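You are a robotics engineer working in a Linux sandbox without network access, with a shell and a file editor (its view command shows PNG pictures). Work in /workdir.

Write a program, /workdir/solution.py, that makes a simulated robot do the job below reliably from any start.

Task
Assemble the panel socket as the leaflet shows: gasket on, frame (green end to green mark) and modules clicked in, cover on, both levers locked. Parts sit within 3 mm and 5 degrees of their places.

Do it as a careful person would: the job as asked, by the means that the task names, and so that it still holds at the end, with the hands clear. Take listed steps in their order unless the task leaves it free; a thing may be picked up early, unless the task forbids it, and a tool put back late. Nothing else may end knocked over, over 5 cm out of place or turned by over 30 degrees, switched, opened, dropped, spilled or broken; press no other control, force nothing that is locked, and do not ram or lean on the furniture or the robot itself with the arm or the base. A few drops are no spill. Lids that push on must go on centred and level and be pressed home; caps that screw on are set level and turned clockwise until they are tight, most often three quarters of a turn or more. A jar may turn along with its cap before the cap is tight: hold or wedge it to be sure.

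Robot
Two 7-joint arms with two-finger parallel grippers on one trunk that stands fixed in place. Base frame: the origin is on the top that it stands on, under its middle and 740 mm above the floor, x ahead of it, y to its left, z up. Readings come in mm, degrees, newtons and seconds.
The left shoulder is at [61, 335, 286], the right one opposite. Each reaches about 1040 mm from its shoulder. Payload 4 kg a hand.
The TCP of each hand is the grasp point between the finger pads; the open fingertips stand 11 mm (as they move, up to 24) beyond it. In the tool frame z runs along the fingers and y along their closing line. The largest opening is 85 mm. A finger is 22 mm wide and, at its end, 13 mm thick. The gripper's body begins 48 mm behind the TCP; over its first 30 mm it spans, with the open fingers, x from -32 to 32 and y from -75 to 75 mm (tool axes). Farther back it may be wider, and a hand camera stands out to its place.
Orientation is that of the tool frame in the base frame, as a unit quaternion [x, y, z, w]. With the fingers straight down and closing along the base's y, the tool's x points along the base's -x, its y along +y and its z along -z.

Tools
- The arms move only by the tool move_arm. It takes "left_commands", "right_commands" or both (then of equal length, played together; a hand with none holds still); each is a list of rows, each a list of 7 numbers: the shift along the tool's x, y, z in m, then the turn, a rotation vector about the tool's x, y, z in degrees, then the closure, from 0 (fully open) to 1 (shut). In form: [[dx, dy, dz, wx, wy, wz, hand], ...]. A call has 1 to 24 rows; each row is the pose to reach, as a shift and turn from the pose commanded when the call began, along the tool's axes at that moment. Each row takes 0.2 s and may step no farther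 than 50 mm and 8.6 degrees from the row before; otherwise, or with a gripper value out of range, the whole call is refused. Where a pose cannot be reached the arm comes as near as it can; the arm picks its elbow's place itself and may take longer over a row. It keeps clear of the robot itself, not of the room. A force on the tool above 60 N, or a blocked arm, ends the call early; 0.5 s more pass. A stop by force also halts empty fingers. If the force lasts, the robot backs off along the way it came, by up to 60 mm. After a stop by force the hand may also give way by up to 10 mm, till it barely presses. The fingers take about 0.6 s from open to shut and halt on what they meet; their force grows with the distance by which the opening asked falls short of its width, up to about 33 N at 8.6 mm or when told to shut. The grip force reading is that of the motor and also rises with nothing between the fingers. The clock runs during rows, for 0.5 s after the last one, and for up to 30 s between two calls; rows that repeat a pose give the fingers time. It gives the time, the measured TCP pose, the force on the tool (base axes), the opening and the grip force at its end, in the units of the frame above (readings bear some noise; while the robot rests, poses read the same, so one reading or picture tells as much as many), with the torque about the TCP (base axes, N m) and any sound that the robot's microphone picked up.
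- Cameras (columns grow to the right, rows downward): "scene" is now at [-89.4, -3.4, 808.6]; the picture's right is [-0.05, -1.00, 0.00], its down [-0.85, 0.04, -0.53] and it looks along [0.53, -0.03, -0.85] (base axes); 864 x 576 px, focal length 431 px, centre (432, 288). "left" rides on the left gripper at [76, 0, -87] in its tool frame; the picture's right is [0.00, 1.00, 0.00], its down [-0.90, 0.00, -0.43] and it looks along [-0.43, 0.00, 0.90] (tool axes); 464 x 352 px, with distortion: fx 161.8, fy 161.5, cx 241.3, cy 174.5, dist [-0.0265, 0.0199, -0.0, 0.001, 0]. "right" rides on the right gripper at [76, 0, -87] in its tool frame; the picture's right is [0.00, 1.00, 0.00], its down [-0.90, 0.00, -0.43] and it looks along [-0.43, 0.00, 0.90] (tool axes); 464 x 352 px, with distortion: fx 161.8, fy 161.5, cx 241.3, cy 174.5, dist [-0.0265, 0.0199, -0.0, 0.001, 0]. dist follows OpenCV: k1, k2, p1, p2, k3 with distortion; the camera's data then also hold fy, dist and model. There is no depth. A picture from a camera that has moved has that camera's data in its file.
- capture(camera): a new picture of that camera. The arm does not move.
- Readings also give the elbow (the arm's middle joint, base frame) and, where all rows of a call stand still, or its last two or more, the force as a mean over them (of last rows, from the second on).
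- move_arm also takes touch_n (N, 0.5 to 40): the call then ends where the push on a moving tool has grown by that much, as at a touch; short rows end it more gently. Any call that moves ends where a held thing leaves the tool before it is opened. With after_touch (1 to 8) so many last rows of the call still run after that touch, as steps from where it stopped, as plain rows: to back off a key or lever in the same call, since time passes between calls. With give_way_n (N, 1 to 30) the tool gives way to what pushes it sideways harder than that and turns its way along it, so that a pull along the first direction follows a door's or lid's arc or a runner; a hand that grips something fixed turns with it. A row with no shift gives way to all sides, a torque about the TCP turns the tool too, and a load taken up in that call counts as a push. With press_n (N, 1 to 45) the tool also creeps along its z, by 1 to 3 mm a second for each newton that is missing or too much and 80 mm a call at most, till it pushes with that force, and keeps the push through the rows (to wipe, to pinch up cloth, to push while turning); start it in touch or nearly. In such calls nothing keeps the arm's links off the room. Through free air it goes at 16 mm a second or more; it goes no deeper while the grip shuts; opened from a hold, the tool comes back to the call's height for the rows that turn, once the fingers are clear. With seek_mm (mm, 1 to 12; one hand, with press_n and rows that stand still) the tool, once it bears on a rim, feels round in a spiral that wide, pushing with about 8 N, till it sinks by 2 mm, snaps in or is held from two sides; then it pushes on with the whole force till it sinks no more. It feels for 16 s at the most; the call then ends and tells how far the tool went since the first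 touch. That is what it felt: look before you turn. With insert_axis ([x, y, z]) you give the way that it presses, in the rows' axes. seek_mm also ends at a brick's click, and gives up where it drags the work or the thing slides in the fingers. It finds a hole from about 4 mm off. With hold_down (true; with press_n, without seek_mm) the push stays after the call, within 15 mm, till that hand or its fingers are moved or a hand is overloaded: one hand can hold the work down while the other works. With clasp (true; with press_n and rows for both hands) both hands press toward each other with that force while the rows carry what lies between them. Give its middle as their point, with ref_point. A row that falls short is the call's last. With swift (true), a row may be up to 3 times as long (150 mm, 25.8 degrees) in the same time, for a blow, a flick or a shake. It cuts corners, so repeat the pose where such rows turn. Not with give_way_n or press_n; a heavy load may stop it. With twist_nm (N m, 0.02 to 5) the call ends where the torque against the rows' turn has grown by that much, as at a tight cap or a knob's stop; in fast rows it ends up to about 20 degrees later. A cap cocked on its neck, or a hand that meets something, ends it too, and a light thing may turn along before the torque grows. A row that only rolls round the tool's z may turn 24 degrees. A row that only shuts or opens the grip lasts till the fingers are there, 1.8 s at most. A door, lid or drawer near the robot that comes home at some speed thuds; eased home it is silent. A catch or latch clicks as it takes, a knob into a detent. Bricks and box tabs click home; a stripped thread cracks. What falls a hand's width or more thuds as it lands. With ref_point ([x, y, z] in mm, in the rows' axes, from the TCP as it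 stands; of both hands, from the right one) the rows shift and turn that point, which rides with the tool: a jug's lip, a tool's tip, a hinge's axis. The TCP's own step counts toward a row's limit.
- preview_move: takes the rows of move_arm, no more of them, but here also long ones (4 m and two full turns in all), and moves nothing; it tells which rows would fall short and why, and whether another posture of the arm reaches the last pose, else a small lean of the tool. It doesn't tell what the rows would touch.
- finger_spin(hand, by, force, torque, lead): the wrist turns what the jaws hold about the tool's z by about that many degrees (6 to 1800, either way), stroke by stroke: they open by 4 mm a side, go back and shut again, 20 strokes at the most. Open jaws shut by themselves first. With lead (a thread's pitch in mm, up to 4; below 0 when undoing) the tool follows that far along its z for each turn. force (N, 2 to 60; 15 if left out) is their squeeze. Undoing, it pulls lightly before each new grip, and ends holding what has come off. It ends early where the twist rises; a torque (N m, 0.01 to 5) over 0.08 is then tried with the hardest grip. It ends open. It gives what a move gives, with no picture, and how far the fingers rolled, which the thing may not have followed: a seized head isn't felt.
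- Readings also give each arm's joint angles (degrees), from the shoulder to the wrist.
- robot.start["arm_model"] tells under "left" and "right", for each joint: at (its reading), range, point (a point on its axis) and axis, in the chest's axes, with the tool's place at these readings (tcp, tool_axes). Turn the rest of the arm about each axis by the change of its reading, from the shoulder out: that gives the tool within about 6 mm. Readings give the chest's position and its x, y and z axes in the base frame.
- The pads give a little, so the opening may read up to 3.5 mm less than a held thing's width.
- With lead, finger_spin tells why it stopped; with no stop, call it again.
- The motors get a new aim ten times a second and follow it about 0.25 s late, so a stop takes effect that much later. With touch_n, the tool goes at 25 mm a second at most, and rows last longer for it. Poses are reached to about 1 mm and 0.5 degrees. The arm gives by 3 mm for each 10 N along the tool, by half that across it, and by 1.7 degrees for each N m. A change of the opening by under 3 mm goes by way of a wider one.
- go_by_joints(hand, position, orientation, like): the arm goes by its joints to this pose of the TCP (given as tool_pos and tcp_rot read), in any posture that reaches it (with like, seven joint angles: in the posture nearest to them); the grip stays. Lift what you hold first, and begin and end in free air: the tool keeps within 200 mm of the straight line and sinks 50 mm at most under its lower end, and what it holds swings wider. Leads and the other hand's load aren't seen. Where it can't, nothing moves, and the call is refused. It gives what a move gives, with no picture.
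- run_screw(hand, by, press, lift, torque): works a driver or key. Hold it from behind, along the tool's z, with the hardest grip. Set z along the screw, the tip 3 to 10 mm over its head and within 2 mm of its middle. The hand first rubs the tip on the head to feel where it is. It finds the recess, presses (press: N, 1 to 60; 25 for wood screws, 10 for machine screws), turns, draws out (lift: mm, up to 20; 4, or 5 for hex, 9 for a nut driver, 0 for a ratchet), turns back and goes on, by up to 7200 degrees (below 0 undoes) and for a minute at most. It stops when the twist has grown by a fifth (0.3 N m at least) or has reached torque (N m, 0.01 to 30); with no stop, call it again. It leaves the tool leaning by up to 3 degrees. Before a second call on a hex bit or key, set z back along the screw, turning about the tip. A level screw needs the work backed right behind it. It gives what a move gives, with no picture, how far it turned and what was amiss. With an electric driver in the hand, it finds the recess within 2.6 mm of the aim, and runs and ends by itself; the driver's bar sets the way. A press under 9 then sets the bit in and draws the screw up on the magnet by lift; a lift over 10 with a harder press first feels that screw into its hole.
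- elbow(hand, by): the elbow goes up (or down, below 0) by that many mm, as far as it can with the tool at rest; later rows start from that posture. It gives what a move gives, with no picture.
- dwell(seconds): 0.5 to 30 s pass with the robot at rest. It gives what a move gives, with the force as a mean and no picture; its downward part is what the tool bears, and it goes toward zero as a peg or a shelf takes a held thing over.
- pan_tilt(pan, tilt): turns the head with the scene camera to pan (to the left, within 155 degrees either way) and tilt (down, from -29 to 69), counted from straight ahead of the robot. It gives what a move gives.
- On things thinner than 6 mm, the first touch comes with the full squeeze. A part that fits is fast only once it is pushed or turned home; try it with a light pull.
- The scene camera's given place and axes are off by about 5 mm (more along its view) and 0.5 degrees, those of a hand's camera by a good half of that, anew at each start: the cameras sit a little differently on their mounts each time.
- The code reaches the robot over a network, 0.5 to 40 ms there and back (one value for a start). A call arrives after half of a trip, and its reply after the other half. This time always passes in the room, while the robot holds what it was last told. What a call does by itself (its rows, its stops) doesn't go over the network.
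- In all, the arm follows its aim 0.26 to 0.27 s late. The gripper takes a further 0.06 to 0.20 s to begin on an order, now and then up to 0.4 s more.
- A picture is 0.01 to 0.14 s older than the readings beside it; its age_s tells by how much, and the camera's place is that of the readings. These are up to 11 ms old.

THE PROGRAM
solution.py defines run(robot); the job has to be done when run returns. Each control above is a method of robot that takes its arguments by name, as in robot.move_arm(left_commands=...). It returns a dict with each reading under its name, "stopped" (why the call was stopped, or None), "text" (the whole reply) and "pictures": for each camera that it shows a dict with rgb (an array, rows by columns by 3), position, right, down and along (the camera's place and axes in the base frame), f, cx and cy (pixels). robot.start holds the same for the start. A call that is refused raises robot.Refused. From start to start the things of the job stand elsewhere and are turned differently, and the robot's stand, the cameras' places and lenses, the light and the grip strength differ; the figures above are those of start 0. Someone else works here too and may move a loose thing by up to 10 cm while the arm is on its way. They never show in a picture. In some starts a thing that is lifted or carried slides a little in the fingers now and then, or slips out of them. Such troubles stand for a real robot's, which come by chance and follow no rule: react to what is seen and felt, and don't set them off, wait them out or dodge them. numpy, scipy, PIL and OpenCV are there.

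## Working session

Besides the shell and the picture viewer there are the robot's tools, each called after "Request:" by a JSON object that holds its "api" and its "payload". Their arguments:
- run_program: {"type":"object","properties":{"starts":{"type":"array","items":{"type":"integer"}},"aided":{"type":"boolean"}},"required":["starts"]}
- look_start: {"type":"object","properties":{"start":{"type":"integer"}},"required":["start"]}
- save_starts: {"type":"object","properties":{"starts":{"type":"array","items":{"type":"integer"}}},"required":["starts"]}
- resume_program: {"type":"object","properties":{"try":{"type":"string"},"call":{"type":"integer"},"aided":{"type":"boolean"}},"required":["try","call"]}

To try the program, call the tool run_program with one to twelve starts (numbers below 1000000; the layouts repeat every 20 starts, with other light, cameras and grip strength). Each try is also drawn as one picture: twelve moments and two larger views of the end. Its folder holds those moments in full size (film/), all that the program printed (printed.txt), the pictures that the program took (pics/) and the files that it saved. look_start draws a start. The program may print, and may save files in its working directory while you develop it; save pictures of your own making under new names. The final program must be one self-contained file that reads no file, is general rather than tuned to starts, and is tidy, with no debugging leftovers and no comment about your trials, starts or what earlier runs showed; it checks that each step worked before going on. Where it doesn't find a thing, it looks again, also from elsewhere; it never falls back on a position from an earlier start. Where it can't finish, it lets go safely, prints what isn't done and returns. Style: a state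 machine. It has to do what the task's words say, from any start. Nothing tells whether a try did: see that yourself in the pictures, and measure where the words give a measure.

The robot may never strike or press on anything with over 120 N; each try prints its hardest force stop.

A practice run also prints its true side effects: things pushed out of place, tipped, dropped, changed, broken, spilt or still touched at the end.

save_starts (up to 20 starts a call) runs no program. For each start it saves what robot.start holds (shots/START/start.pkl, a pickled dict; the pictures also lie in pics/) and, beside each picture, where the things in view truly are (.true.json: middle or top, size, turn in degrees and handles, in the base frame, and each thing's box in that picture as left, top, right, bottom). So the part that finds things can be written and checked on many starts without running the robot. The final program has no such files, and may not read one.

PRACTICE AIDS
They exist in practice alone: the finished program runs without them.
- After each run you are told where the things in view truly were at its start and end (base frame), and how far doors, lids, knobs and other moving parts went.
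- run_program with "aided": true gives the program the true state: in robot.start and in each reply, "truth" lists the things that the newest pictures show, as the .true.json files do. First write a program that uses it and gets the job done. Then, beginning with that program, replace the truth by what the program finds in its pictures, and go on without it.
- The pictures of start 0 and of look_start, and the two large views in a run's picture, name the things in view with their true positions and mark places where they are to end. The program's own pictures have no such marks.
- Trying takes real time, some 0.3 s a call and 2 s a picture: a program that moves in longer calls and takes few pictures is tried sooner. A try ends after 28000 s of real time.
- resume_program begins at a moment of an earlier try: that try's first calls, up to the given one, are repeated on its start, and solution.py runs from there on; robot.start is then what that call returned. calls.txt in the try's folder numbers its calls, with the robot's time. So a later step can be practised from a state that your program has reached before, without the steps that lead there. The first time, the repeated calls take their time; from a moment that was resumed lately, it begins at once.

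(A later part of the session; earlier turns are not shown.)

Request:
{"api": "run_program", "payload": {"starts": [0,2,3,4,8,9,10,13,14,15,18,19], "aided": true}}

```text
start 0: the program ran to its end; ended at 750 s after 530 calls; force stops 0; side effects: none; picture: runs/021_start0/film.png
truly, at the start (base frame, mm): gasket middle [708.0, 126.0, 17.0], turned 70.0 degrees; socket cover middle [589.0, 178.0, 31.0], turned 150.0 degrees; module frame middle [412.0, 131.0, 11.0], turned 118.0 degrees; orange power module middle [319.0, -18.0, 17.0], turned -146.0 degrees; white signal module middle [375.0, -233.0, 17.0], turned -140.0 degrees; blue air module middle [247.0, 36.0, 17.0], turned -89.0 degrees; white signal module middle [504.0, 56.0, 17.0], turned 135.0 degrees; purple data module middle [440.0, -167.0, 17.0], turned -130.0 degrees; yellow brake module middle [157.0, -214.0, 17.0], turned -170.0 degrees; left locking lever middle [408.0, -87.0, 52.0], turned to 45.0 degrees (shut 0.0, open 45.0); leaflet middle [224.0, 242.0, 133.0], turned 48.0 degrees; module stand middle [272.0, -180.0, 6.0], turned 45.0 degrees; right locking lever middle [511.0, 16.0, 52.0], turned to 45.0 degrees (shut 0.0, open 45.0)
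truly, at the end (base frame, mm): gasket middle [460.0, -35.0, 65.0], turned 45.0 degrees; socket cover middle [459.0, -36.0, 88.0], turned 45.0 degrees
truly, parts that move: left locking lever turns from 0 (shut) to 45 (open) degrees: 45 at the start, -0 to 45 on the way, 0 at the end; right locking lever turns from 0 (shut) to 45 (open) degrees: 45 at the start, -0 to 45 on the way, 0 at the end
. 0.]
[477 658s]     fit grasp 0.89 [-0.1 -0.2 -0. ] r[ 0.  -0.   0.1]
[484 668s]     in hand [-0.4  0.3  0.3] r[-0.  -0.4 -0.2] w52.1 sup0.83/0.83 err[-0.5  0.6 -1.1] tilt9
[488 674s]     in hand [ 0.2 -0.1  0.3] r[-0.  -0.1  0. ] w52.1 sup0.68/0.68 err[ 0.6  0.3 -1.6] tilt0
[490 679s]     down to 0.1 [ 2.8  1.5 -1.4] [0.2 0.1]
[495 686s]     press 2.4 [ 0.   0.1 -0. ]
[496 688s]     press -0.2 [-2.6  4.1 11.2]
[497 688s]   pressed CHECK False
[505 697s]     fit check 0.87 [0.  0.2 0.3] r[-0.   0.3  0.1]
[505 697s]    check -> CHOOSE err[ 0.2  0.9 -1.9] tilt0
[505 697s] CHOOSE  cpu171
[510 711s]     arc 60.9 [ 5.8  3.8 -5.9]
[516 720s]     lever reach 77.75 [ 55.    5.8 244.6] [0.0, 45.0]
[516 720s]    lock -> CHOOSE [0.0, 45.0]
[516 720s] CHOOSE  cpu172
[521 734s]     arc 60.7 [-2.3 -5.9 -3.1]
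[527 742s]     lever reach 77.75 [ 49.6  26.8 243. ] [0.0, 0.0]
[527 742s]    lock -> CHOOSE [0.0, 0.0]
[527 742s] CHOOSE  cpu172
The socket is assembled.





























































































































































































































































































































































































































































































































































































































































































































































































































































































































































































































































































































































































































































































































































































































































































































































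[530 750s] troubles 1 moves 0 cpu173

start 2: the program ran to its end; ended at 335 s after 236 calls; force stops 0; side effects: none; picture: runs/021_start2/film.png
truly, at the start (base frame, mm): gasket middle [261.0, 237.0, 17.0], turned 143.0 degrees; socket cover middle [117.0, 159.0, 30.0], turned 7.0 degrees; module frame middle [401.0, 245.0, 11.0], turned -70.0 degrees; orange power module middle [650.0, 3.0, 17.0], turned -169.0 degrees; white signal module middle [400.0, -37.0, 17.0], turned -158.0 degrees; blue air module middle [484.0, -169.0, 17.0], turned 34.0 degrees; white signal module middle [372.0, 12.0, 17.0], turned -116.0 degrees; purple data module middle [579.0, 48.0, 17.0], turned -56.0 degrees; yellow brake module middle [733.0, -88.0, 17.0], turned -41.0 degrees; right locking lever middle [408.0, 87.0, 52.0], turned to 45.0 degrees (shut 0.0, open 45.0); leaflet middle [272.0, -271.0, 133.0], turned 143.0 degrees; left locking lever middle [511.0, -17.0, 52.0], turned to 45.0 degrees (shut 0.0, open 45.0); ribbed parts board middle [210.0, 169.0, 7.0], turned 143.0 degrees; module stand middle [605.0, -152.0, 6.0], turned 135.0 degrees
truly, at the end (base frame, mm): gasket middle [427.0, 92.0, 49.0], turned 143.0 degrees; socket cover middle [117.0, 159.0, 30.0], turned 7.0 degrees; module frame middle [401.0, 245.0, 11.0], turned -70.0 degrees; orange power module middle [650.0, 3.0, 17.0], turned -169.0 degrees; white signal module middle [400.0, -37.0, 17.0], turned -158.0 degrees; blue air module middle [484.0, -169.0, 17.0], turned 34.0 degrees; white signal module middle [372.0, 12.0, 17.0], turned -116.0 degrees; purple data module middle [579.0, 48.0, 17.0], turned -56.0 degrees; yellow brake module middle [733.0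, -88.0, 17.0], turned -41.0 degrees; connector hood middle [494.0, -719.0, 28.0], turned 140.0 degrees
truly, parts that move: right locking lever turns from 0 (shut) to 45 (open) degrees: 45 at the start, 45 to 45 on the way, 45 at the end; left locking lever turns from 0 (shut) to 45 (open) degrees: 45 at the start, 45 to 45 on the way, 45 at the end
 r[0. 0. 0.]
[91 147s]     in hand [ 0.  -0.   0.8] r[-0.  -0.4 -0.1] w51.8 sup0.87/0.87 err[ 0.1  0.4 -0.4] tilt0
[93 150s]     move_arm  the held thing left the tool; the commanded pose is now the 
insert: the right arm was stopped on its way
[96 153s]    recover -> CHOOSE 
[96 153s] CHOOSE gasket cpu76
look: the gasket is no longer where it was
[110 173s]    recover -> CHOOSE 
[110 173s] CHOOSE gasket cpu82
search: the gasket isn't found
[146 219s]    recover -> CHOOSE 
[146 219s] CHOOSE gasket cpu93
search: the gasket isn't found
[173 253s]    recover -> CHOOSE 
[173 253s] CHOOSE gasket cpu103
search: the gasket isn't found
[207 298s]    recover -> CHOOSE 
[207 298s] CHOOSE gasket cpu114
search: the gasket isn't found
[233 327s]    recover -> CHOOSE 
[233 327s] CHOOSE gasket cpu120
Not done: gasket, frame, orange module, white module, blue module, white module, purple module, yellow module, cover, lever at the green end, lever at the plain end


























































































































































































































































































































































































































































































































































































































































































































































































































































































































































































































































































































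


































































































































































































































































































































































































































[236 335s] troubles 6 moves 0 cpu121

start 3: the program ran to its end; ended at 543 s after 372 calls; force stops 19, the hardest at 109 N; side effects: none; picture: runs/021_start3/film.png
truly, at the start (base frame, mm): gasket middle [340.0, 247.0, 17.0], turned 119.0 degrees; socket cover middle [128.0, 241.0, 23.0], turned 22.0 degrees; module frame middle [419.0, -64.0, 18.0], turned 89.0 degrees; orange power module middle [473.0, -132.0, 17.0], turned 114.0 degrees; white signal module middle [566.0, -1.0, 7.0], turned 118.0 degrees; blue air module middle [575.0, 65.0, 17.0], turned -129.0 degrees; white signal module middle [538.0, 93.0, 17.0], turned -29.0 degrees; purple data module middle [453.0, -188.0, 17.0], turned -120.0 degrees; yellow brake module middle [522.0, -239.0, 17.0], turned -154.0 degrees; leaflet middle [259.0, -216.0, 133.0], turned 144.0 degrees; right locking lever middle [408.0, 87.0, 52.0], turned to 45.0 degrees (shut 0.0, open 45.0); left locking lever middle [511.0, -17.0, 52.0], turned to 45.0 degrees (shut 0.0, open 45.0); module stand middle [605.0, -152.0, 6.0], turned 135.0 degrees; ribbed parts board middle [266.0, 205.0, 7.0], turned 119.0 degrees
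truly, at the end (base frame, mm): gasket middle [459.0, 36.0, 65.0], turned 135.0 degrees; socket cover middle [128.0, 241.0, 23.0], turned 22.0 degrees; module frame middle [459.0, 36.0, 75.0], turned 135.0 degrees; orange power module middle [491.0, 4.0, 84.0], turned 135.0 degrees; white signal module middle [566.0, -1.0, 7.0], turned 118.0 degrees; blue air module middle [466.0, 29.0, 84.0], turned -45.0 degrees; white signal module middle [478.0, 17.0, 84.0], turned -45.0 degrees; yellow brake module middle [565.0, -234.0, 7.0], turned 1.0 degrees; connector hood middle [494.0, -719.0, 28.0], turned 140.0 degrees
truly, parts that move: right locking lever turns from 0 (shut) to 45 (open) degrees: 45 at the start, 45 to 45 on the way, 45 at the end; left locking lever turns from 0 (shut) to 45 (open) degrees: 45 at the start, 45 to 45 on the way, 45 at the end
 stopped on its way
[353 522s]    recover -> CHOOSE 
[353 522s] CHOOSE white module cpu172
[355 524s]     move_arm  the force on the tool passed its limit at 68 N (the readings
look: the right arm was stopped on its way
[357 526s]    recover -> CHOOSE 
[357 526s] CHOOSE white module cpu173
[359 528s]     move_arm  the force on the tool passed its limit at 69 N (the readings
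look: the right arm was stopped on its way
[361 530s]    recover -> CHOOSE 
[361 530s] CHOOSE white module cpu174
[363 531s]     move_arm  the force on the tool passed its limit at 99 N (the readings
look: the right arm was stopped on its way
[365 533s]    recover -> CHOOSE 
[365 533s] CHOOSE white module cpu174
[367 535s]     move_arm  the force on the tool passed its limit at 109 N (the reading
look: the right arm was stopped on its way
[369 537s]    recover -> FINISH 
Not done: white module, purple module, yellow module, cover, lever at the green end, lever at the plain end





























































































































































































































































































































































































































































































































































































































































































































































































































































































































































































































































































































































































































































































































































































































































































































































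[372 543s] troubles 20 moves 1 cpu175

start 4: the program ran to its end; ended at 703 s after 476 calls; force stops 0; side effects: none; picture: runs/021_start4/film.png
truly, at the start (base frame, mm): gasket middle [214.0, 196.0, 17.0], turned 139.0 degrees; socket cover middle [70.0, 162.0, 24.0], turned 62.0 degrees; module frame middle [331.0, 259.0, 11.0], turned -45.0 degrees; orange power module middle [449.0, 80.0, 17.0], turned 44.0 degrees; white signal module middle [375.0, -66.0, 17.0], turned -51.0 degrees; blue air module middle [321.0, -95.0, 17.0], turned 65.0 degrees; white signal module middle [640.0, -72.0, 17.0], turned -20.0 degrees; purple data module middle [422.0, -96.0, 17.0], turned 43.0 degrees; yellow brake module middle [518.0, -276.0, 17.0], turned 143.0 degrees; right locking lever middle [337.0, 87.0, 52.0], turned to 45.0 degrees (shut 0.0, open 45.0); leaflet middle [269.0, -262.0, 133.0], turned 128.0 degrees; module stand middle [534.0, -152.0, 6.0], turned 135.0 degrees; left locking lever middle [441.0, -17.0, 52.0], turned to 45.0 degrees (shut 0.0, open 45.0); ribbed parts board middle [157.0, 132.0, 7.0], turned 139.0 degrees
truly, at the end (base frame, mm): gasket middle [389.0, 36.0, 65.0], turned 135.0 degrees; socket cover middle [389.0, 36.0, 88.0], turned 135.0 degrees; module frame middle [388.0, 36.0, 75.0], turned 135.0 degrees; orange power module middle [420.0, 4.0, 84.0], turned 134.0 degrees; white signal module middle [383.0, 42.0, 84.0], turned -45.0 degrees; blue air module middle [395.0, 29.0, 84.0], turned 135.0 degrees; white signal module middle [408.0, 17.0, 84.0], turned -45.0 degrees; purple data module middle [370.0, 54.0, 84.0], turned -45.0 degrees; connector hood middle [424.0, -719.0, 28.0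], turned 140.0 degrees; bench bin middle [467.0, -693.0, 43.0], turned 135.0 degrees; connector hood middle [497.0, -654.0, 28.0], turned 130.0 degrees
truly, parts that move: right locking lever turns from 0 (shut) to 45 (open) degrees: 45 at the start, -0 to 45 on the way, -0 at the end; left locking lever turns from 0 (shut) to 45 (open) degrees: 45 at the start, -0 to 45 on the way, -0 at the end
hand [0.1 0.2 0. ] r[-0.1 -0.2 -0. ] w54.1 sup0.53/0.53 err[-1.  -0.1  0.9] tilt5
[428 620s]     in hand [0.3 0.1 0.1] r[-0.1 -0.2 -0.3] w54.1 sup0.50/0.50 err[-0.6 -1.   0.1] tilt7
[436 632s]     move_arm  it sank and bears again, or is held from two sides; the comm
[436 632s]     seek to 0.0 [-0.1 -1.   5.2] [ 0.3 -0.1]
[441 638s]     press 1.6 [-0.1  0.2 -0.1]
[442 640s]     press -0.2 [-1.4 -3.1 11.8]
[443 641s]   pressed CHECK False
[451 650s]     fit check 0.71 [ 0.  -0.1  0.5] r[-0.3 -0.2 -0.1]
[451 650s]    check -> CHOOSE err[-0.3 -0.7 -1.9] tilt0
[451 650s] CHOOSE  cpu149
[456 664s]     arc 60.5 [-3.4  6.6 -3.9]
[462 672s]     lever reach 77.0 [ 55.    8.  245.1] [-0.0, 45.0]
[462 672s]    lock -> CHOOSE [-0.0, 45.0]
[462 672s] CHOOSE  cpu149
[467 687s]     arc 60.8 [ 5.1 -5.5 -4.8]
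[473 696s]     lever reach 77.5 [ 48.1  27.1 242.9] [-0.0, -0.0]
[473 696s]    lock -> CHOOSE [-0.0, -0.0]
[473 696s] CHOOSE  cpu150
The socket is assembled.





























































































































































































































































































































































































































































































































































































































































































































































































































































































































































































































































































































































































































































































































































































































































































































































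[476 703s] troubles 0 moves 0 cpu150

start 8: the program ran to its end; ended at 704 s after 483 calls; force stops 0; side effects: none; picture: runs/021_start8/film.png
truly, at the start (base frame, mm): gasket middle [467.0, 130.0, 17.0], turned 117.0 degrees; socket cover middle [281.0, 42.0, 27.0], turned -56.0 degrees; module frame middle [432.0, 8.0, 26.0], turned 93.0 degrees; orange power module middle [800.0, -273.0, 17.0], turned 115.0 degrees; white signal module middle [501.0, -110.0, 17.0], turned 36.0 degrees; blue air module middle [483.0, -159.0, 17.0], turned 41.0 degrees; white signal module middle [624.0, 6.0, 17.0], turned -97.0 degrees; purple data module middle [397.0, -138.0, 17.0], turned 29.0 degrees; yellow brake module middle [665.0, -87.0, 17.0], turned -162.0 degrees; leaflet middle [253.0, -249.0, 133.0], turned 136.0 degrees; left locking lever middle [582.0, -87.0, 52.0], turned to 45.0 degrees (shut 0.0, open 45.0); right locking lever middle [478.0, 16.0, 52.0], turned to 45.0 degrees (shut 0.0, open 45.0); ribbed parts board middle [391.0, 92.0, 7.0], turned 117.0 degrees; module stand middle [675.0, -223.0, 6.0], turned 135.0 degrees
truly, at the end (base frame, mm): gasket middle [530.0, -35.0, 65.0], turned -45.0 degrees; socket cover middle [531.0, -35.0, 88.0], turned 135.0 degrees; module frame middle [529.0, -34.0, 75.0], turned 135.0 degrees; white signal module middle [524.0, -29.0, 84.0], turned -45.0 degrees; white signal module middle [549.0, -54.0, 84.0], turned -45.0 degrees; yellow brake module middle [499.0, -4.0, 84.0], turned 135.0 degrees
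truly, parts that move: left locking lever turns from 0 (shut) to 45 (open) degrees: 45 at the start, -0 to 45 on the way, -0 at the end; right locking lever turns from 0 (shut) to 45 (open) degrees: 45 at the start, -0 to 45 on the way, -0 at the end
  0. ]
[422 606s]     fit grasp 0.89 [-0.3 -0.1 -0. ] r[ 0.   0.  -0.1]
[428 616s]     in hand [0.4 0.1 0. ] r[0.1 0.2 0.1] w52.0 sup0.90/0.90 err[ 0.9  0.4 -1. ] tilt17
[434 625s]     in hand [0.1 0.  0.1] r[ 0.1  0.3 -0.1] w52.0 sup0.82/0.82 err[-0.  -0.4 -1.9] tilt0
[442 636s]     down to 0.3 [-0.4  0.3 -0.7] [-0.5  0. ]
[448 644s]     press 2.3 [ 0.  -0.1 -0.3]
[449 645s]     press -0.4 [-1.5 -2.1  9.6]
[450 646s]   pressed CHECK False
[458 655s]     fit check 0.76 [0.6 1.7 0.7] r[ 3.2 -0.1  0. ]
[458 655s]    check -> CHOOSE err[-0.6 -0.2 -1.9] tilt0
[458 655s] CHOOSE  cpu164
[463 669s]     arc 61.0 [-5.3  3.9 -4.9]
[469 676s]     lever reach 77.5 [ 50.  -25.2 243.1] [-0.0, 45.0]
[469 676s]    lock -> CHOOSE [-0.0, 45.0]
[469 676s] CHOOSE  cpu164
[474 690s]     arc 60.7 [ 1.2 -4.7 -3.7]
[480 698s]     lever reach 77.75 [ 61.   25.3 241.4] [-0.0, -0.0]
[480 698s]    lock -> CHOOSE [-0.0, -0.0]
[480 698s] CHOOSE  cpu165
The socket is assembled.


































































































































































































































































































































































































































































































































































































































































































































































































































































































































































































































































































































































































































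


























































































































































































































































































































[483 704s] troubles 1 moves 0 cpu165

start 9: the program ran to its end; ended at 700 s after 447 calls; force stops 0; side effects: none; picture: runs/021_start9/film.png
truly, at the start (base frame, mm): gasket middle [287.0, 188.0, 17.0], turned 135.0 degrees; socket cover middle [113.0, 116.0, 30.0], turned 147.0 degrees; module frame middle [559.0, 55.0, 11.0], turned 134.0 degrees; orange power module middle [560.0, -271.0, 17.0], turned -132.0 degrees; white signal module middle [525.0, -31.0, 17.0], turned -12.0 degrees; blue air module middle [455.0, -181.0, 17.0], turned -64.0 degrees; white signal module middle [326.0, 54.0, 17.0], turned -113.0 degrees; purple data module middle [316.0, -89.0, 17.0], turned 100.0 degrees; yellow brake module middle [412.0, -82.0, 17.0], turned 88.0 degrees; left locking lever middle [511.0, -17.0, 52.0], turned to 45.0 degrees (shut 0.0, open 45.0); module stand middle [605.0, -152.0, 6.0], turned 135.0 degrees; right locking lever middle [408.0, 87.0, 52.0], turned to 45.0 degrees (shut 0.0, open 45.0); leaflet middle [228.0, -247.0, 133.0], turned 131.0 degrees; ribbed parts board middle [227.0, 128.0, 7.0], turned 135.0 degrees
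truly, at the end (base frame, mm): gasket middle [460.0, 35.0, 65.0], turned 135.0 degrees; socket cover middle [113.0, 116.0, 30.0], turned 147.0 degrees; module frame middle [559.0, 55.0, 11.0], turned 134.0 degrees; orange power module middle [560.0, -271.0, 17.0], turned -132.0 degrees; blue air module middle [455.0, -181.0, 17.0], turned -64.0 degrees; white signal module middle [326.0, 54.0, 17.0], turned -113.0 degrees; purple data module middle [316.0, -89.0, 17.0], turned 100.0 degrees; yellow brake module middle [412.0, -82.0, 17.0], turned 88.0 degrees; connector hood middle [494.0, -719.0, 28.0], turned 140.0 degrees
truly, parts that move: left locking lever turns from 0 (shut) to 45 (open) degrees: 45 at the start, 45 to 45 on the way, 45 at the end; right locking lever turns from 0 (shut) to 45 (open) degrees: 45 at the start, 45 to 45 on the way, 45 at the end
 recover -> CHOOSE 
[411 641s] CHOOSE frame cpu260
[420 650s]   look frame 0.75 [-58. -84.  11.] tilt0 err[ 1.2 -1.4 -0. ] tilt0 2
[422 660s]   plan right INSERT cost2.3 g1.0 p1.1 w36.6 open47.6 d8.0 lean0 slide[0. 0. 0.]
[424 661s]     fit grasp 0.71 [-0.5  0.   0. ] r[-0.   0.  -0.3]
[425 663s]     move_arm  the force on the tool changed by as much as was asked; the c
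grasp: the fingers met something beside the part
[427 666s]    recover -> CHOOSE 
[427 666s] CHOOSE frame cpu268
[436 675s]   look frame 0.76 [-58. -84.  11.] tilt0 err[ 1.2 -1.6  0. ] tilt0 2
[438 685s]   plan right INSERT cost2.3 g1.0 p1.1 w36.6 open47.6 d8.0 lean0 slide[0. 0. 0.]
[440 686s]     fit grasp 0.72 [-0.4  0.   0. ] r[-0.   0.  -0.1]
grasp: the fingers met something beside the part
[443 691s]    recover -> FINISH 
Not done: frame, orange module, white module, blue module, white module, purple module, yellow module, cover, lever at the green end, lever at the plain end





























































































































































































































































































































































































































































































































































































































































































































































































































































































































































































































































































































































































































































































































































































































































































































































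[447 700s] troubles 20 moves 0 cpu277

start 10: the program ran to its end; ended at 637 s after 412 calls; force stops 0; side effects: none; picture: runs/021_start10/film.png
truly, at the start (base frame, mm): gasket middle [711.0, 138.0, 17.0], turned 67.0 degrees; socket cover middle [522.0, 90.0, 21.0], turned 176.0 degrees; module frame middle [668.0, 266.0, 14.0], turned -157.0 degrees; orange power module middle [345.0, 39.0, 17.0], turned 108.0 degrees; white signal module middle [292.0, -41.0, 17.0], turned 32.0 degrees; blue air module middle [151.0, 12.0, 17.0], turned 33.0 degrees; white signal module middle [584.0, -66.0, 17.0], turned -86.0 degrees; purple data module middle [373.0, -157.0, 20.0], turned 112.0 degrees; yellow brake module middle [235.0, -304.0, 17.0], turned 41.0 degrees; leaflet middle [317.0, 264.0, 133.0], turned 56.0 degrees; left locking lever middle [408.0, -87.0, 52.0], turned to 45.0 degrees (shut 0.0, open 45.0); right locking lever middle [511.0, 16.0, 52.0], turned to 45.0 degrees (shut 0.0, open 45.0); module stand middle [265.0, -168.0, 6.0], turned 45.0 degrees; ribbed parts board middle [632.0, 171.0, 7.0], turned 67.0 degrees
truly, at the end (base frame, mm): socket cover middle [460.0, -35.0, 88.0], turned 45.0 degrees
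truly, parts that move: left locking lever turns from 0 (shut) to 45 (open) degrees: 45 at the start, -0 to 45 on the way, 0 at the end; right locking lever turns from 0 (shut) to 45 (open) degrees: 45 at the start, -0 to 45 on the way, -0 at the end
60 547s]     fit grasp 0.92 [ 0.8  0.6 -0. ] r[-0.   0.   0.1]
[365 556s]     in hand [-0.7 -0.1 -0. ] r[-0.  -1.1 -0.1] w51.8 sup0.87/0.87 err[-1.1 -0.1 -2. ] tilt0
[369 562s]     in hand [ 0.6 -0.1 -0. ] r[ 0.   0.7 -0. ] w51.8 sup0.71/0.71 err[ 0.8 -0.2 -1.7] tilt1
[372 568s]     down to 0.4 [ 2.5 -1.7 -1.1] [ 0.8 -0.5]
[377 575s]     press 2.4 [ 0.2 -0.   0.1]
[378 577s]     press -0.4 [-2.4  1.8  9.1]
[379 578s]   pressed CHECK False
[387 586s]     fit check 0.85 [ 0.9  0.3 -0.1] r[-0.2  0.4  0.1]
[387 586s]    check -> CHOOSE err[-0.6 -0.1 -1.9] tilt0
[387 586s] CHOOSE  cpu143
[392 601s]     arc 60.6 [ 6.   3.3 -4.2]
[398 609s]     lever reach 77.5 [ 55.4  10.1 242.7] [-0.0, 45.0]
[398 609s]    lock -> CHOOSE [-0.0, 45.0]
[398 609s] CHOOSE  cpu144
[403 623s]     arc 61.1 [-2.2 -4.3 -1.7]
[409 630s]     lever reach 77.75 [ 49.8  23.9 241.6] [0.0, -0.0]
[409 630s]    lock -> CHOOSE [0.0, -0.0]
[409 630s] CHOOSE  cpu144
The socket is assembled.



































































































































































































































































































































































































































































































































































































































































































































































































































































































































































































































































































































































































































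

























































































































































































































































































































[412 637s] troubles 0 moves 0 cpu145

start 13: the program ran to its end; ended at 579 s after 396 calls; force stops 0; side effects: none; picture: runs/021_start13/film.png
truly, at the start (base frame, mm): gasket middle [388.0, 202.0, 17.0], turned 127.0 degrees; socket cover middle [439.0, -69.0, 28.0], turned -75.0 degrees; module frame middle [257.0, 169.0, 21.0], turned -142.0 degrees; orange power module middle [524.0, -197.0, 17.0], turned -45.0 degrees; white signal module middle [424.0, 60.0, 17.0], turned -80.0 degrees; blue air module middle [657.0, -13.0, 17.0], turned -147.0 degrees; white signal module middle [743.0, -335.0, 17.0], turned 31.0 degrees; purple data module middle [584.0, -150.0, 17.0], turned -167.0 degrees; yellow brake module middle [622.0, -355.0, 17.0], turned -33.0 degrees; right locking lever middle [478.0, 16.0, 52.0], turned to 44.2 degrees (shut 0.0, open 45.0); leaflet middle [338.0, -293.0, 133.0], turned 143.0 degrees; ribbed parts board middle [320.0, 151.0, 7.0], turned 127.0 degrees; left locking lever middle [582.0, -87.0, 52.0], turned to 45.0 degrees (shut 0.0, open 45.0)
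truly, at the end (base frame, mm): gasket middle [531.0, -35.0, 65.0], turned 135.0 degrees; socket cover middle [530.0, -35.0, 88.0], turned -45.0 degrees; white signal module middle [549.0, -54.0, 84.0], turned -45.0 degrees; blue air module middle [537.0, -42.0, 84.0], turned 135.0 degrees; purple data module middle [512.0, -17.0, 84.0], turned -45.0 degrees
truly, parts that move: right locking lever turns from 0 (shut) to 45 (open) degrees: 44.2 at the start, -0 to 45 on the way, 0 at the end; left locking lever turns from 0 (shut) to 45 (open) degrees: 45 at the start, -0 to 45 on the way, 0 at the end
.  0.]
[346 495s]     fit grasp 0.80 [ 0.2 -0.6 -0.2] r[ 0.  -0.   0.1]
[351 504s]     in hand [-0.1 -0.2  0.1] r[ 0.  -0.4 -0.2] w51.9 sup0.84/0.84 err[ 0.3  0.5 -1.2] tilt19
[355 508s]     in hand [0.  0.1 0.2] r[ 0.   0.1 -0.1] w51.9 sup0.70/0.70 err[ 0.2 -0.  -1.4] tilt0
[357 513s]     down to 0.4 [-0.2 -0.3 -1.4] [ 0.4 -0.1]
[362 520s]     press 2.3 [-0.1 -0.1  0. ]
[363 521s]     press -0.3 [-2.5 -1.8  9.9]
[364 522s]   pressed CHECK False
[372 530s]     fit check 0.84 [0.4 0.2 0.3] r[-0.2  0.2  0. ]
[372 530s]    check -> CHOOSE err[ 0.2 -0.2 -1.9] tilt0
[372 530s] CHOOSE  cpu131
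[377 544s]     arc 60.8 [-3.8  5.  -5. ]
[383 552s]     lever reach 77.5 [ 52.5 -27.6 238.8] [0.0, 45.0]
[383 552s]    lock -> CHOOSE [0.0, 45.0]
[383 552s] CHOOSE  cpu131
[388 566s]     arc 60.9 [ 7.6 -2.4 -4.4]
[394 573s]     lever reach 77.75 [ 57.2  28.  239.6] [0.0, 0.0]
[394 573s]    lock -> CHOOSE [0.0, 0.0]
[394 573s] CHOOSE  cpu132
The socket is assembled.





























































































































































































































































































































































































































































































































































































































































































































































































































































































































































































































































































































































































































































































































































































































































































































































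[396 579s] troubles 0 moves 0 cpu132

start 14: the program ran to its end; ended at 720 s after 465 calls; force stops 1, the hardest at 82 N; side effects: none; picture: runs/021_start14/film.png
truly, at the start (base frame, mm): gasket middle [376.0, 149.0, 17.0], turned 139.0 degrees; socket cover middle [249.0, 78.0, 33.0], turned -82.0 degrees; module frame middle [433.0, -51.0, 18.0], turned -66.0 degrees; orange power module middle [358.0, -123.0, 17.0], turned -144.0 degrees; white signal module middle [496.0, -190.0, 17.0], turned 140.0 degrees; blue air module middle [519.0, -238.0, 17.0], turned -172.0 degrees; white signal module middle [522.0, -139.0, 17.0], turned 104.0 degrees; purple data module middle [603.0, -108.0, 17.0], turned -80.0 degrees; yellow brake module middle [578.0, -159.0, 17.0], turned -143.0 degrees; leaflet middle [219.0, -209.0, 133.0], turned 130.0 degrees; right locking lever middle [478.0, 16.0, 52.0], turned to 45.0 degrees (shut 0.0, open 45.0); ribbed parts board middle [320.0, 85.0, 7.0], turned 139.0 degrees; left locking lever middle [582.0, -87.0, 52.0], turned to 45.0 degrees (shut 0.0, open 45.0); module stand middle [675.0, -223.0, 6.0], turned 135.0 degrees
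truly, at the end (base frame, mm): gasket middle [530.0, -35.0, 65.0], turned 135.0 degrees; socket cover middle [249.0, 78.0, 33.0], turned -82.0 degrees; module frame middle [610.0, -361.0, 18.0], turned -73.0 degrees; orange power module middle [358.0, -123.0, 17.0], turned -144.0 degrees; white signal module middle [496.0, -190.0, 17.0], turned 140.0 degrees; blue air module middle [519.0, -238.0, 17.0], turned -172.0 degrees; white signal module middle [522.0, -139.0, 17.0], turned 104.0 degrees; purple data module middle [603.0, -108.0, 17.0], turned -80.0 degrees; yellow brake module middle [578.0, -159.0, 17.0], turned -143.0 degrees
truly, parts that move: right locking lever turns from 0 (shut) to 45 (open) degrees: 45 at the start, 45 to 45 on the way, 45 at the end; left locking lever turns from 0 (shut) to 45 (open) degrees: 45 at the start, 45 to 45 on the way, 45 at the end
rr[-0.2  1.5 -0. ] tilt0
[291 403s]     move_arm  the held thing left the tool; the commanded pose is now the 
set_down: the right arm was stopped on its way
[294 407s]    recover -> CHOOSE 
[294 407s] CHOOSE frame cpu157
look: the frame is no longer where it was
[309 432s]    recover -> CHOOSE 
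[309 432s] CHOOSE frame cpu169
search: the frame isn't found
[349 507s]    recover -> CHOOSE 
[349 507s] CHOOSE frame cpu206
search: the frame isn't found
[397 596s]    recover -> CHOOSE 
[397 596s] CHOOSE frame cpu248
[430 649s]     move_arm  the force on the tool passed its limit at 82 N (the readings
search: the right arm was stopped on its way
[432 651s]    recover -> CHOOSE 
[432 651s] CHOOSE frame cpu264
search: the frame isn't found
[462 712s]    recover -> CHOOSE 
[462 712s] CHOOSE frame cpu303
Not done: frame, orange module, white module, blue module, white module, purple module, yellow module, cover, lever at the green end, lever at the plain end





























































































































































































































































































































































































































































































































































































































































































































































































































































































































































































































































































































































































































































































































































































































































































































































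[465 720s] troubles 9 moves 5 cpu303

start 15: the program ran to its end; ended at 876 s after 587 calls; force stops 0; side effects: none; picture: runs/021_start15/film.png
truly, at the start (base frame, mm): gasket middle [334.0, 163.0, 17.0], turned 143.0 degrees; socket cover middle [276.0, -1.0, 33.0], turned -31.0 degrees; module frame middle [187.0, 110.0, 15.0], turned -108.0 degrees; orange power module middle [805.0, -190.0, 17.0], turned 105.0 degrees; white signal module middle [405.0, -32.0, 17.0], turned 51.0 degrees; blue air module middle [616.0, -181.0, 7.0], turned 97.0 degrees; white signal module middle [552.0, -196.0, 17.0], turned -39.0 degrees; purple data module middle [625.0, -109.0, 17.0], turned -31.0 degrees; yellow brake module middle [502.0, -180.0, 17.0], turned -117.0 degrees; leaflet middle [243.0, -258.0, 133.0], turned 132.0 degrees; left locking lever middle [582.0, -87.0, 52.0], turned to 45.0 degrees (shut 0.0, open 45.0); right locking lever middle [478.0, 16.0, 52.0], turned to 45.0 degrees (shut 0.0, open 45.0); module stand middle [667.0, -258.0, 6.0], turned 116.0 degrees; ribbed parts board middle [283.0, 95.0, 7.0], turned 143.0 degrees
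truly, at the end (base frame, mm): gasket middle [531.0, -35.0, 65.0], turned 135.0 degrees; socket cover middle [530.0, -35.0, 88.0], turned -45.0 degrees; white signal module middle [549.0, -54.0, 84.0], turned -45.0 degrees; blue air module middle [537.0, -42.0, 84.0], turned -45.0 degrees; white signal module middle [524.0, -29.0, 84.0], turned -45.0 degrees; purple data module middle [512.0, -17.0, 84.0], turned -45.0 degrees
truly, parts that move: left locking lever turns from 0 (shut) to 45 (open) degrees: 45 at the start, -0 to 45 on the way, 0 at the end; right locking lever turns from 0 (shut) to 45 (open) degrees: 45 at the start, -0 to 45 on the way, -0 at the end
0.  -0.3]
[538 794s]     in hand [-0.   0.1  0.2] r[0.1 0.3 0. ] w52.1 sup0.86/0.86 err[-0.5 -0.5 -0.8] tilt11
[543 800s]     in hand [ 0.1 -0.   0.3] r[-0.1  0.7  0.2] w52.1 sup0.79/0.79 err[ 0.2 -0.3 -0.6] tilt0
[546 805s]     down to 0.8 [-0.6  0.1  0.5] [-0.2 -0.3]
[547 807s]     down to 0.5 [-1.4 -0.2  3.5] [-0.2 -0.3]
[553 815s]     press 1.5 [ 0.2  0.  -0.2]
[554 816s]     press -0.4 [-2.4 -1.6  8. ]
[555 817s]   pressed CHECK False
[563 825s]     fit check 0.92 [-0.1 -0.2  0.5] r[-0.2  0.   0.1]
[563 825s]    check -> CHOOSE err[ 0.3 -0.3 -1.9] tilt0
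[563 825s] CHOOSE  cpu239
[568 839s]     arc 60.8 [-3.2  5.  -3.9]
[574 847s]     lever reach 77.5 [ 59.7 -27.4 239.7] [-0.0, 45.0]
[574 847s]    lock -> CHOOSE [-0.0, 45.0]
[574 847s] CHOOSE  cpu239
[579 862s]     arc 60.6 [ 4.1 -3.5 -2.3]
[585 870s]     lever reach 78.0 [ 50.4  28.  240.8] [0.0, -0.0]
[585 870s]    lock -> CHOOSE [0.0, -0.0]
[585 870s] CHOOSE  cpu240
The socket is assembled.





























































































































































































































































































































































































































































































































































































































































































































































































































































































































































































































































































































































































































































































































































































































































































































































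[587 876s] troubles 1 moves 3 cpu240

start 18: the program ran to its end; ended at 734 s after 490 calls; force stops 0; side effects: none; picture: runs/021_start18/film.png
truly, at the start (base frame, mm): gasket middle [278.0, 213.0, 17.0], turned 141.0 degrees; socket cover middle [298.0, -6.0, 21.0], turned 14.0 degrees; module frame middle [172.0, 115.0, 22.0], turned -121.0 degrees; orange power module middle [361.0, -74.0, 17.0], turned 114.0 degrees; white signal module middle [753.0, -202.0, 17.0], turned 118.0 degrees; blue air module middle [361.0, -129.0, 17.0], turned 128.0 degrees; white signal module middle [461.0, -76.0, 17.0], turned 133.0 degrees; purple data module middle [517.0, -78.0, 17.0], turned -148.0 degrees; yellow brake module middle [553.0, -22.0, 17.0], turned 40.0 degrees; right locking lever middle [408.0, 87.0, 52.0], turned to 45.0 degrees (shut 0.0, open 45.0); leaflet middle [227.0, -240.0, 133.0], turned 132.0 degrees; module stand middle [605.0, -152.0, 6.0], turned 135.0 degrees; left locking lever middle [511.0, -17.0, 52.0], turned to 45.0 degrees (shut 0.0, open 45.0); ribbed parts board middle [224.0, 147.0, 7.0], turned 141.0 degrees
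truly, at the end (base frame, mm): gasket middle [460.0, 35.0, 65.0], turned 135.0 degrees; socket cover middle [459.0, 36.0, 88.0], turned 135.0 degrees; module frame middle [459.0, 36.0, 75.0], turned 135.0 degrees; white signal module middle [453.0, 42.0, 84.0], turned 135.0 degrees; purple data module middle [441.0, 54.0, 84.0], turned 135.0 degrees; yellow brake module middle [428.0, 66.0, 84.0], turned -45.0 degrees; connector hood middle [494.0, -719.0, 28.0], turned 140.0 degrees
truly, parts that move: right locking lever turns from 0 (shut) to 45 (open) degrees: 45 at the start, -0 to 45 on the way, 0.1 at the end; left locking lever turns from 0 (shut) to 45 (open) degrees: 45 at the start, -0 to 45 on the way, 0.1 at the end
0.   0.2]
[437 649s]     in hand [ 0.  -1.6  0.1] r[-0.3  0.6 -0.3] w52.2 sup0.89/0.89 err[-2.   1.2 -1.5] tilt0
[441 656s]     in hand [ 0.3 -0.1  0.1] r[ 0.  -0.   0.1] w52.2 sup0.79/0.79 err[-0.6 -2.2 -1.4] tilt0
[443 660s]     down to 2.9 [ 1.1 -2.2  3.6] [-1.2  0.3]
[444 662s]     down to 0.6 [ 1.  -4.2  4.9] [-1.3  0.5]
[451 671s]     press 2.7 [-0.2  0.   0.1]
[452 673s]     press -0.2 [-1.6 -2.4 10.7]
[453 674s]   pressed CHECK False
[462 681s]     fit check 0.69 [-1.  -0.2  0.2] r[-0.7 -0.1 -0. ]
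[462 681s]    check -> CHOOSE err[-0.8 -0.8 -1.9] tilt0
[462 681s] CHOOSE  cpu180
[468 695s]     arc 60.8 [ 0.2  8.5 -3.7]
[474 704s]     lever reach 78.25 [ 47.6 -26.  246.8] [0.1, 45.0]
[474 704s]    lock -> CHOOSE [0.1, 45.0]
[474 704s] CHOOSE  cpu180
[480 719s]     arc 60.6 [ 5.8 -0.1 -2.6]
[487 727s]     lever reach 77.25 [ 60.7  26.8 248.2] [0.1, 0.1]
[487 727s]    lock -> CHOOSE [0.1, 0.1]
[487 727s] CHOOSE  cpu181
The socket is assembled.





























































































































































































































































































































































































































































































































































































































































































































































































































































































































































































































































































































































































































































































































































































































































































































































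[490 734s] troubles 0 moves 1 cpu181

start 19: the program ran to its end; ended at 806 s after 535 calls; force stops 1, the hardest at 73 N; side effects: none; picture: runs/021_start19/film.png
truly, at the start (base frame, mm): gasket middle [626.0, 316.0, 17.0], turned 14.0 degrees; socket cover middle [568.0, 480.0, 35.0], turned -152.0 degrees; module frame middle [607.0, 399.0, 25.0], turned 14.0 degrees; orange power module middle [304.0, 213.0, 17.0], turned -51.0 degrees; white signal module middle [197.0, -55.0, 17.0], turned -59.0 degrees; blue air module middle [382.0, 113.0, 17.0], turned 147.0 degrees; white signal module middle [272.0, 256.0, 17.0], turned -159.0 degrees; purple data module middle [397.0, 22.0, 17.0], turned 172.0 degrees; yellow brake module middle [563.0, 221.0, 17.0], turned -9.0 degrees; leaflet middle [287.0, 519.0, 133.0], turned 32.0 degrees; left locking lever middle [408.0, 125.0, 52.0], turned to 45.0 degrees (shut 0.0, open 45.0); module stand middle [272.0, 32.0, 6.0], turned 45.0 degrees; right locking lever middle [512.0, 229.0, 52.0], turned to 45.0 degrees (shut 0.0, open 45.0); ribbed parts board middle [606.0, 399.0, 7.0], turned 14.0 degrees; terminal block middle [569.0, 869.0, 13.0], turned 40.0 degrees; bench bin middle [538.0, 905.0, 43.0], turned 45.0 degrees
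truly, at the end (base frame, mm): gasket middle [460.0, 177.0, 65.0], turned 45.0 degrees; socket cover middle [569.0, 479.0, 35.0], turned -151.0 degrees; module frame middle [461.0, 178.0, 75.0], turned 45.0 degrees; orange power module middle [429.0, 146.0, 84.0], turned -134.0 degrees; white signal module middle [441.0, 158.0, 84.0], turned -135.0 degrees; blue air module middle [454.0, 171.0, 84.0], turned -135.0 degrees; purple data module middle [397.0, 22.0, 17.0], turned 172.0 degrees; yellow brake module middle [563.0, 221.0, 17.0], turned -9.0 degrees; leaflet middle [361.0, 385.0, 58.0], turned 55.0 degrees
truly, parts that move: left locking lever turns from 0 (shut) to 45 (open) degrees: 45 at the start, 45 to 45 on the way, 45 at the end; right locking lever turns from 0 (shut) to 45 (open) degrees: 45 at the start, 45 to 45 on the way, 45 at the end
e left arm was stopped on its way
[379 548s]    recover -> CHOOSE 
[379 548s] CHOOSE white module cpu125
[385 552s]    preview: left hand would fall short: row 13 (row 13: joint 6, 7 at its end (1 is at the shoulder); short by 1.0 mm and 8.0 degrees; another posture of the arm reaches the last pose)
look: the white module is no longer where it was
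[397 574s]    recover -> CHOOSE 
[397 574s] CHOOSE white module cpu136
search: the white module isn't found
[431 628s]    recover -> CHOOSE 
[431 628s] CHOOSE white module cpu154
search: the white module isn't found
[466 687s]    recover -> CHOOSE 
[466 687s] CHOOSE white module cpu175
search: the white module isn't found
[506 748s]    recover -> CHOOSE 
[506 748s] CHOOSE white module cpu202
search: the white module isn't found
[531 798s]    recover -> CHOOSE 
[531 798s] CHOOSE white module cpu222
Not done: white module, purple module, yellow module, cover, lever at the green end, lever at the plain end





























































































































































































































































































































































































































































































































































































































































































































































































































































































































































































































































































































































































































































































































































































































































































































































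[535 806s] troubles 10 moves 0 cpu222
```

```bash
cd /workdir; p(){ grep -v '^$' runs/021_start$1/printed.txt | cut -c1-175; }; echo == 3; p 3 | sed -n '7,200p' | grep -v "fit grasp\|  press \|pressed\|CHOOSE $" | head -75; echo == 19; p 19 | grep -v "fit grasp\|  press \|pressed" | sed -n '7,9p;40,100p' | head -64
```

```text
== 3
[50 70s] socket [459.6  35.5   0. ] r[  0.    0.  134.9] ['[ 0.  -0.3 -0.7] r[ 0.1 -0.1  0.2]', '[-0.4  0.7  5.5] r[-0.  -0.  -0.3]'] gfowbwpyc
[74 95s] survey soc0.47[0 0] lea0.44[-42 368] boa0.67[257  17] sta0.79[-235   30] fra0.65[-42 100] cov0.52[382  90] gas0.86[234 -65] ora0.83[-128  110] yel0.78[-238  150] blu0
[74 95s] CHOOSE gasket cpu77
[82 131s]   look gasket 0.88 [234. -64.  16.] tilt0 err[ 0.  -0.5 -0.5] tilt0 2
[84 138s]   plan right INSERT cost1.1 g0.6 p0.0 w52.0 open68.0 d7.0 lean0 slide[0. 0. 0.]
[91 146s]     in hand [-0.3 -0.   0.3] r[ 0.  -0.7 -0.1] w51.9 sup0.87/0.87 err[ 0.1 -0.5 -0.6] tilt0
[95 150s]     in hand [-0.1 -0.   0.2] r[0.  0.4 0. ] w51.9 sup0.81/0.81 err[ 0.4 -0.3 -0.7] tilt1
[99 156s]     down to 2.7 [ 1.9 -1.9  1.1] [0.2 0.3]
[109 165s]     fit check 0.86 [ 0.3 -0.1 -1.2] r[-0.2  0.6 -0.1]
[109 165s]    check -> CHOOSE err[ 0.6 -0.5 -0.5] tilt0
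[109 165s] CHOOSE frame cpu84
[119 174s]   look frame 0.63 [-41. 101.  15.] tilt6 err[-2.1 -1.1 -2.9] tilt8 2
[121 192s]   plan right INSERT cost0.7 g0.0 p0.6 w36.6 open52.6 d8.0 lean6 slide[0. 0. 0.]
[129 202s]     in hand [-0.6  0.  -0.4] r[-0.3  0.2  0.1] w36.8 sup0.76/0.76 err[-0.4 -1.  -0.5] tilt8
[133 206s]     in hand [ 0.2  0.1 -0.4] r[-0.1 -0.   0.4] w36.8 sup0.74/0.74 err[ 0.6 -1.3 -0.4] tilt2
[137 211s]     move_arm  the force on the tool changed by as much as was asked; the c
[137 211s]     down to 8.2 [-0.2 -1.  -0.1] [0.4 0.5]
[138 214s]     move_arm snap it sank and bears again, or is held from two sides; the comm
[138 214s]     seek to -0.9 [-0.8 -0.7  4.2] [0.  0.2]
[153 230s]     fit check 0.73 [-0.7 -0.  -0.7] r[ 0.3  0.3 -0.2]
[153 230s]    check -> CHOOSE err[ 0.6 -0.5  0. ] tilt0
[153 230s] CHOOSE orange module cpu103
[161 238s]   look orange module 0.83 [-128.  109.   17.] tilt0 err[-0.3 -0.6 -0. ] tilt0 2
[163 244s]   plan right INSERT cost0.1 g0.0 p0.0 w30.0 open46.0 d15.0 lean0 slide[0. 0. 0.]
[172 254s]     in hand [-0.7 -0.1  0. ] r[-0.  -0.2  0.1] w30.3 sup0.74/0.74 err[ 0.  -0.6 -0.3] tilt0
[177 258s]     in hand [ 0.2 -0.   0. ] r[ 0.   0.6 -0. ] w30.3 sup0.69/0.69 err[ 0.2 -0.9  0. ] tilt0
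[180 263s]     down to 13.0 [-0.1  0.5  1.4] [-0.9 -0.1]
[187 273s]     move_arm snap 
[188 274s] CHOOSE white module cpu108
[196 283s]   look white module 0.74 [-15. -96.  17.] tilt0 err[ 0.5 -0.4  0. ] tilt0 2
[198 293s]   plan right INSERT cost0.5 g0.1 p0.0 w30.0 open46.0 d11.0 lean0 slide[0. 0. 0.]
[205 301s]     in hand [-0.6  0.2  0. ] r[ 0.  -1.1 -0.1] w30.1 sup0.78/0.78 err[ 0.7 -0.6 -0. ] tilt0
[209 304s]     in hand [-0.  -0.1  0. ] r[0.  0.  0.1] w30.1 sup0.64/0.64 err[-0.1 -0.3 -0.1] tilt1
[213 310s]     down to 13.0 [ 2.3 -0.3  0.8] [-1.1  0. ]
[219 319s]     move_arm snap 
[220 320s] CHOOSE blue module cpu116
[228 328s]   look blue module 0.62 [ -61. -102.   17.] tilt0 err[ 0.2 -0.8 -0. ] tilt0 2
[230 334s]   plan right INSERT cost0.3 g0.1 p0.0 w30.0 open46.0 d11.0 lean0 slide[0. 0. 0.]
[237 342s]     in hand [-0.1 -0.   0.1] r[-0.  -2.1  0. ] w30.2 sup0.79/0.79 err[-0.2 -0.3  0.4] tilt0
[241 347s]     in hand [1.1 0.3 0. ] r[-0.1  0.9 -0. ] w30.2 sup0.72/0.72 err[-0.6  0.4  2.3] tilt2
[244 352s]     down to 13.2 [-0.3  0.1  1.7] [ 0.4 -0.2]
[251 362s]     move_arm snap 
[252 362s] CHOOSE white module cpu121
[260 371s]     holes [ 0.5 -0.9  0. ] None
[264 381s]     holes [ 0.5 -0.9  0. ] 0.121
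[264 381s]     holes [0.9 0.5 0. ] None
[271 395s]     holes [0.9 0.5 0. ] 0.153
[271 395s]     holes [-0.9 -0.5 -0. ] None
[279 410s]     holes [-0.9 -0.5 -0. ] 0.122
[279 410s]     holes [-0.5  0.9 -0. ] None
[287 425s]     holes [-0.5  0.9 -0. ] 0.151
[287 425s]   look white module 0.83 [-101.  -49.    7.] tilt90 err[ 0.2 -0.4  0.5] tilt90 6
[291 465s]     move_arm  the held thing left the tool; the commanded pose is now the 
approach: the right arm was stopped on its way
[293 467s] CHOOSE white module cpu163
[295 470s]     move_arm  the force on the tool passed its limit at 82 N (the readings
look: the right arm was stopped on its way
[297 472s] CHOOSE white module cpu163
[299 474s]     move_arm  the force on the tool passed its limit at 90 N (the readings
look: the right arm was stopped on its way
[301 475s] CHOOSE white module cpu164
[303 477s]     move_arm  the force on the tool passed its limit at 75 N (the readings
look: the right arm was stopped on its way
[305 479s] CHOOSE white module cpu165
[307 481s]     move_arm  the force on the tool passed its limit at 94 N (the readings
look: the right arm was stopped on its way
[309 482s] CHOOSE white module cpu165
[311 484s]     move_arm  the force on the tool passed its limit at 86 N (the readings
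look: the right arm was stopped on its way
[313 486s] CHOOSE white module cpu166
[315 488s]     move_arm  the force on the tool passed its limit at 85 N (the readings
look: the right arm was stopped on its way
[317 490s] CHOOSE white module cpu166
[319 491s]     move_arm  the force on the tool passed its limit at 87 N (the readings
look: the right arm was stopped on its way
== 19
[46 65s]     fit locate 0.86 [-0. -0.  0.] r[-0. -0.  0.]
[46 65s] located [461.6 172.5   0. ] r[-0.  -0.  45.2] [0.46, 0.21]
[65 90s]     fit calibrate 0.76 [3.8 2.2 0. ] r[-0.   0.  -0.2]
[272 385s]   plan right INSERT cost0.1 g0.0 p0.0 w30.0 open46.0 d15.0 lean0 slide[0. 0. 0.]
[280 395s]     in hand [-0.3 -0.2  0.1] r[ 0.  -1.2 -0. ] w30.5 sup0.72/0.72 err[ 0.5 -0.9 -0.3] tilt0
[284 399s]     in hand [-0.1  0.1  0. ] r[-0.   1.2 -0. ] w30.5 sup0.69/0.69 err[-0.2 -0.7  0.1] tilt1
[287 404s]     down to 12.2 [-0.1 -0.7  2.3] [-0.8 -0.2]
[293 413s]     move_arm snap 
[294 414s] CHOOSE white module cpu97
[302 424s]   look white module 0.75 [-349.   22.   17.] tilt0 err[ 0.2 -0.  -0. ] tilt0 2
[304 432s]   plan right INSERT cost0.5 g0.1 p0.0 w30.0 open46.0 d11.0 lean0 slide[0. 0. 0.]
[311 440s]     in hand [-0.3 -0.1  0. ] r[-0.1 -1.5 -0. ] w29.9 sup0.81/0.81 err[-0.1 -0.3  0.2] tilt0
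[315 445s]     in hand [0.3 0.  0. ] r[0.  0.3 0. ] w29.9 sup0.54/0.54 err[-0.2 -0.5 -0.4] tilt1
[318 450s]     down to 13.8 [-1.8  2.2  1.7] [-0.5 -0.3]
[319 451s]     down to 12.4 [-2.1  1.8  2.5] [-0.4 -0.1]
[326 461s]     move_arm snap 
[327 462s] CHOOSE blue module cpu104
[337 474s]     holes [-0. -0.  1.] None
[341 480s]   look blue module 0.40 [-100.   10.   17.] tilt0 err[-0.4 -0.  -0. ] tilt0 3
[343 498s]   plan right INSERT cost2.6 g1.3 p1.0 w15.0 open31.0 d11.0 lean15 slide[-5.7 -5.7  0. ]
[351 507s]     in hand [-1.3 -0.1  0. ] r[ 0.  -0.9 -0.1] w14.4 sup0.79/0.79 err[-0.5 -0.3 -0.3] tilt0
[356 513s]     in hand [1.  0.4 0.1] r[-0.2 -0.9  0.1] w14.4 sup0.78/0.78 err[-0.1  0.2  0.1] tilt0
[359 518s]     down to 13.1 [0.5 0.1 1.5] [ 0.6 -0.1]
[366 528s]     move_arm snap 
[367 529s] CHOOSE white module cpu123
look: the left arm was stopped on its way
[375 545s]    recover -> CHOOSE 
[375 545s] CHOOSE white module cpu124
[377 546s]     move_arm  the force on the tool passed its limit at 73 N (the readings
look: the left arm was stopped on its way
[379 548s]    recover -> CHOOSE 
[379 548s] CHOOSE white module cpu125
[385 552s]    preview: left hand would fall short: row 13 (row 13: joint 6, 7 at its end (1 is at the shoulder); short by 1.0 mm and 8.0 degrees; another posture of the arm re
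look: the white module is no longer where it was
[397 574s]    recover -> CHOOSE 
[397 574s] CHOOSE white module cpu136
search: the white module isn't found
[431 628s]    recover -> CHOOSE 
[431 628s] CHOOSE white module cpu154
search: the white module isn't found
[466 687s]    recover -> CHOOSE 
[466 687s] CHOOSE white module cpu175
search: the white module isn't found
[506 748s]    recover -> CHOOSE 
[506 748s] CHOOSE white module cpu202
search: the white module isn't found
[531 798s]    recover -> CHOOSE 
[531 798s] CHOOSE white module cpu222
Not done: white module, purple module, yellow module, cover, lever at the green end, lever at the plain end
[535 806s] troubles 10 moves 0 cpu222
```

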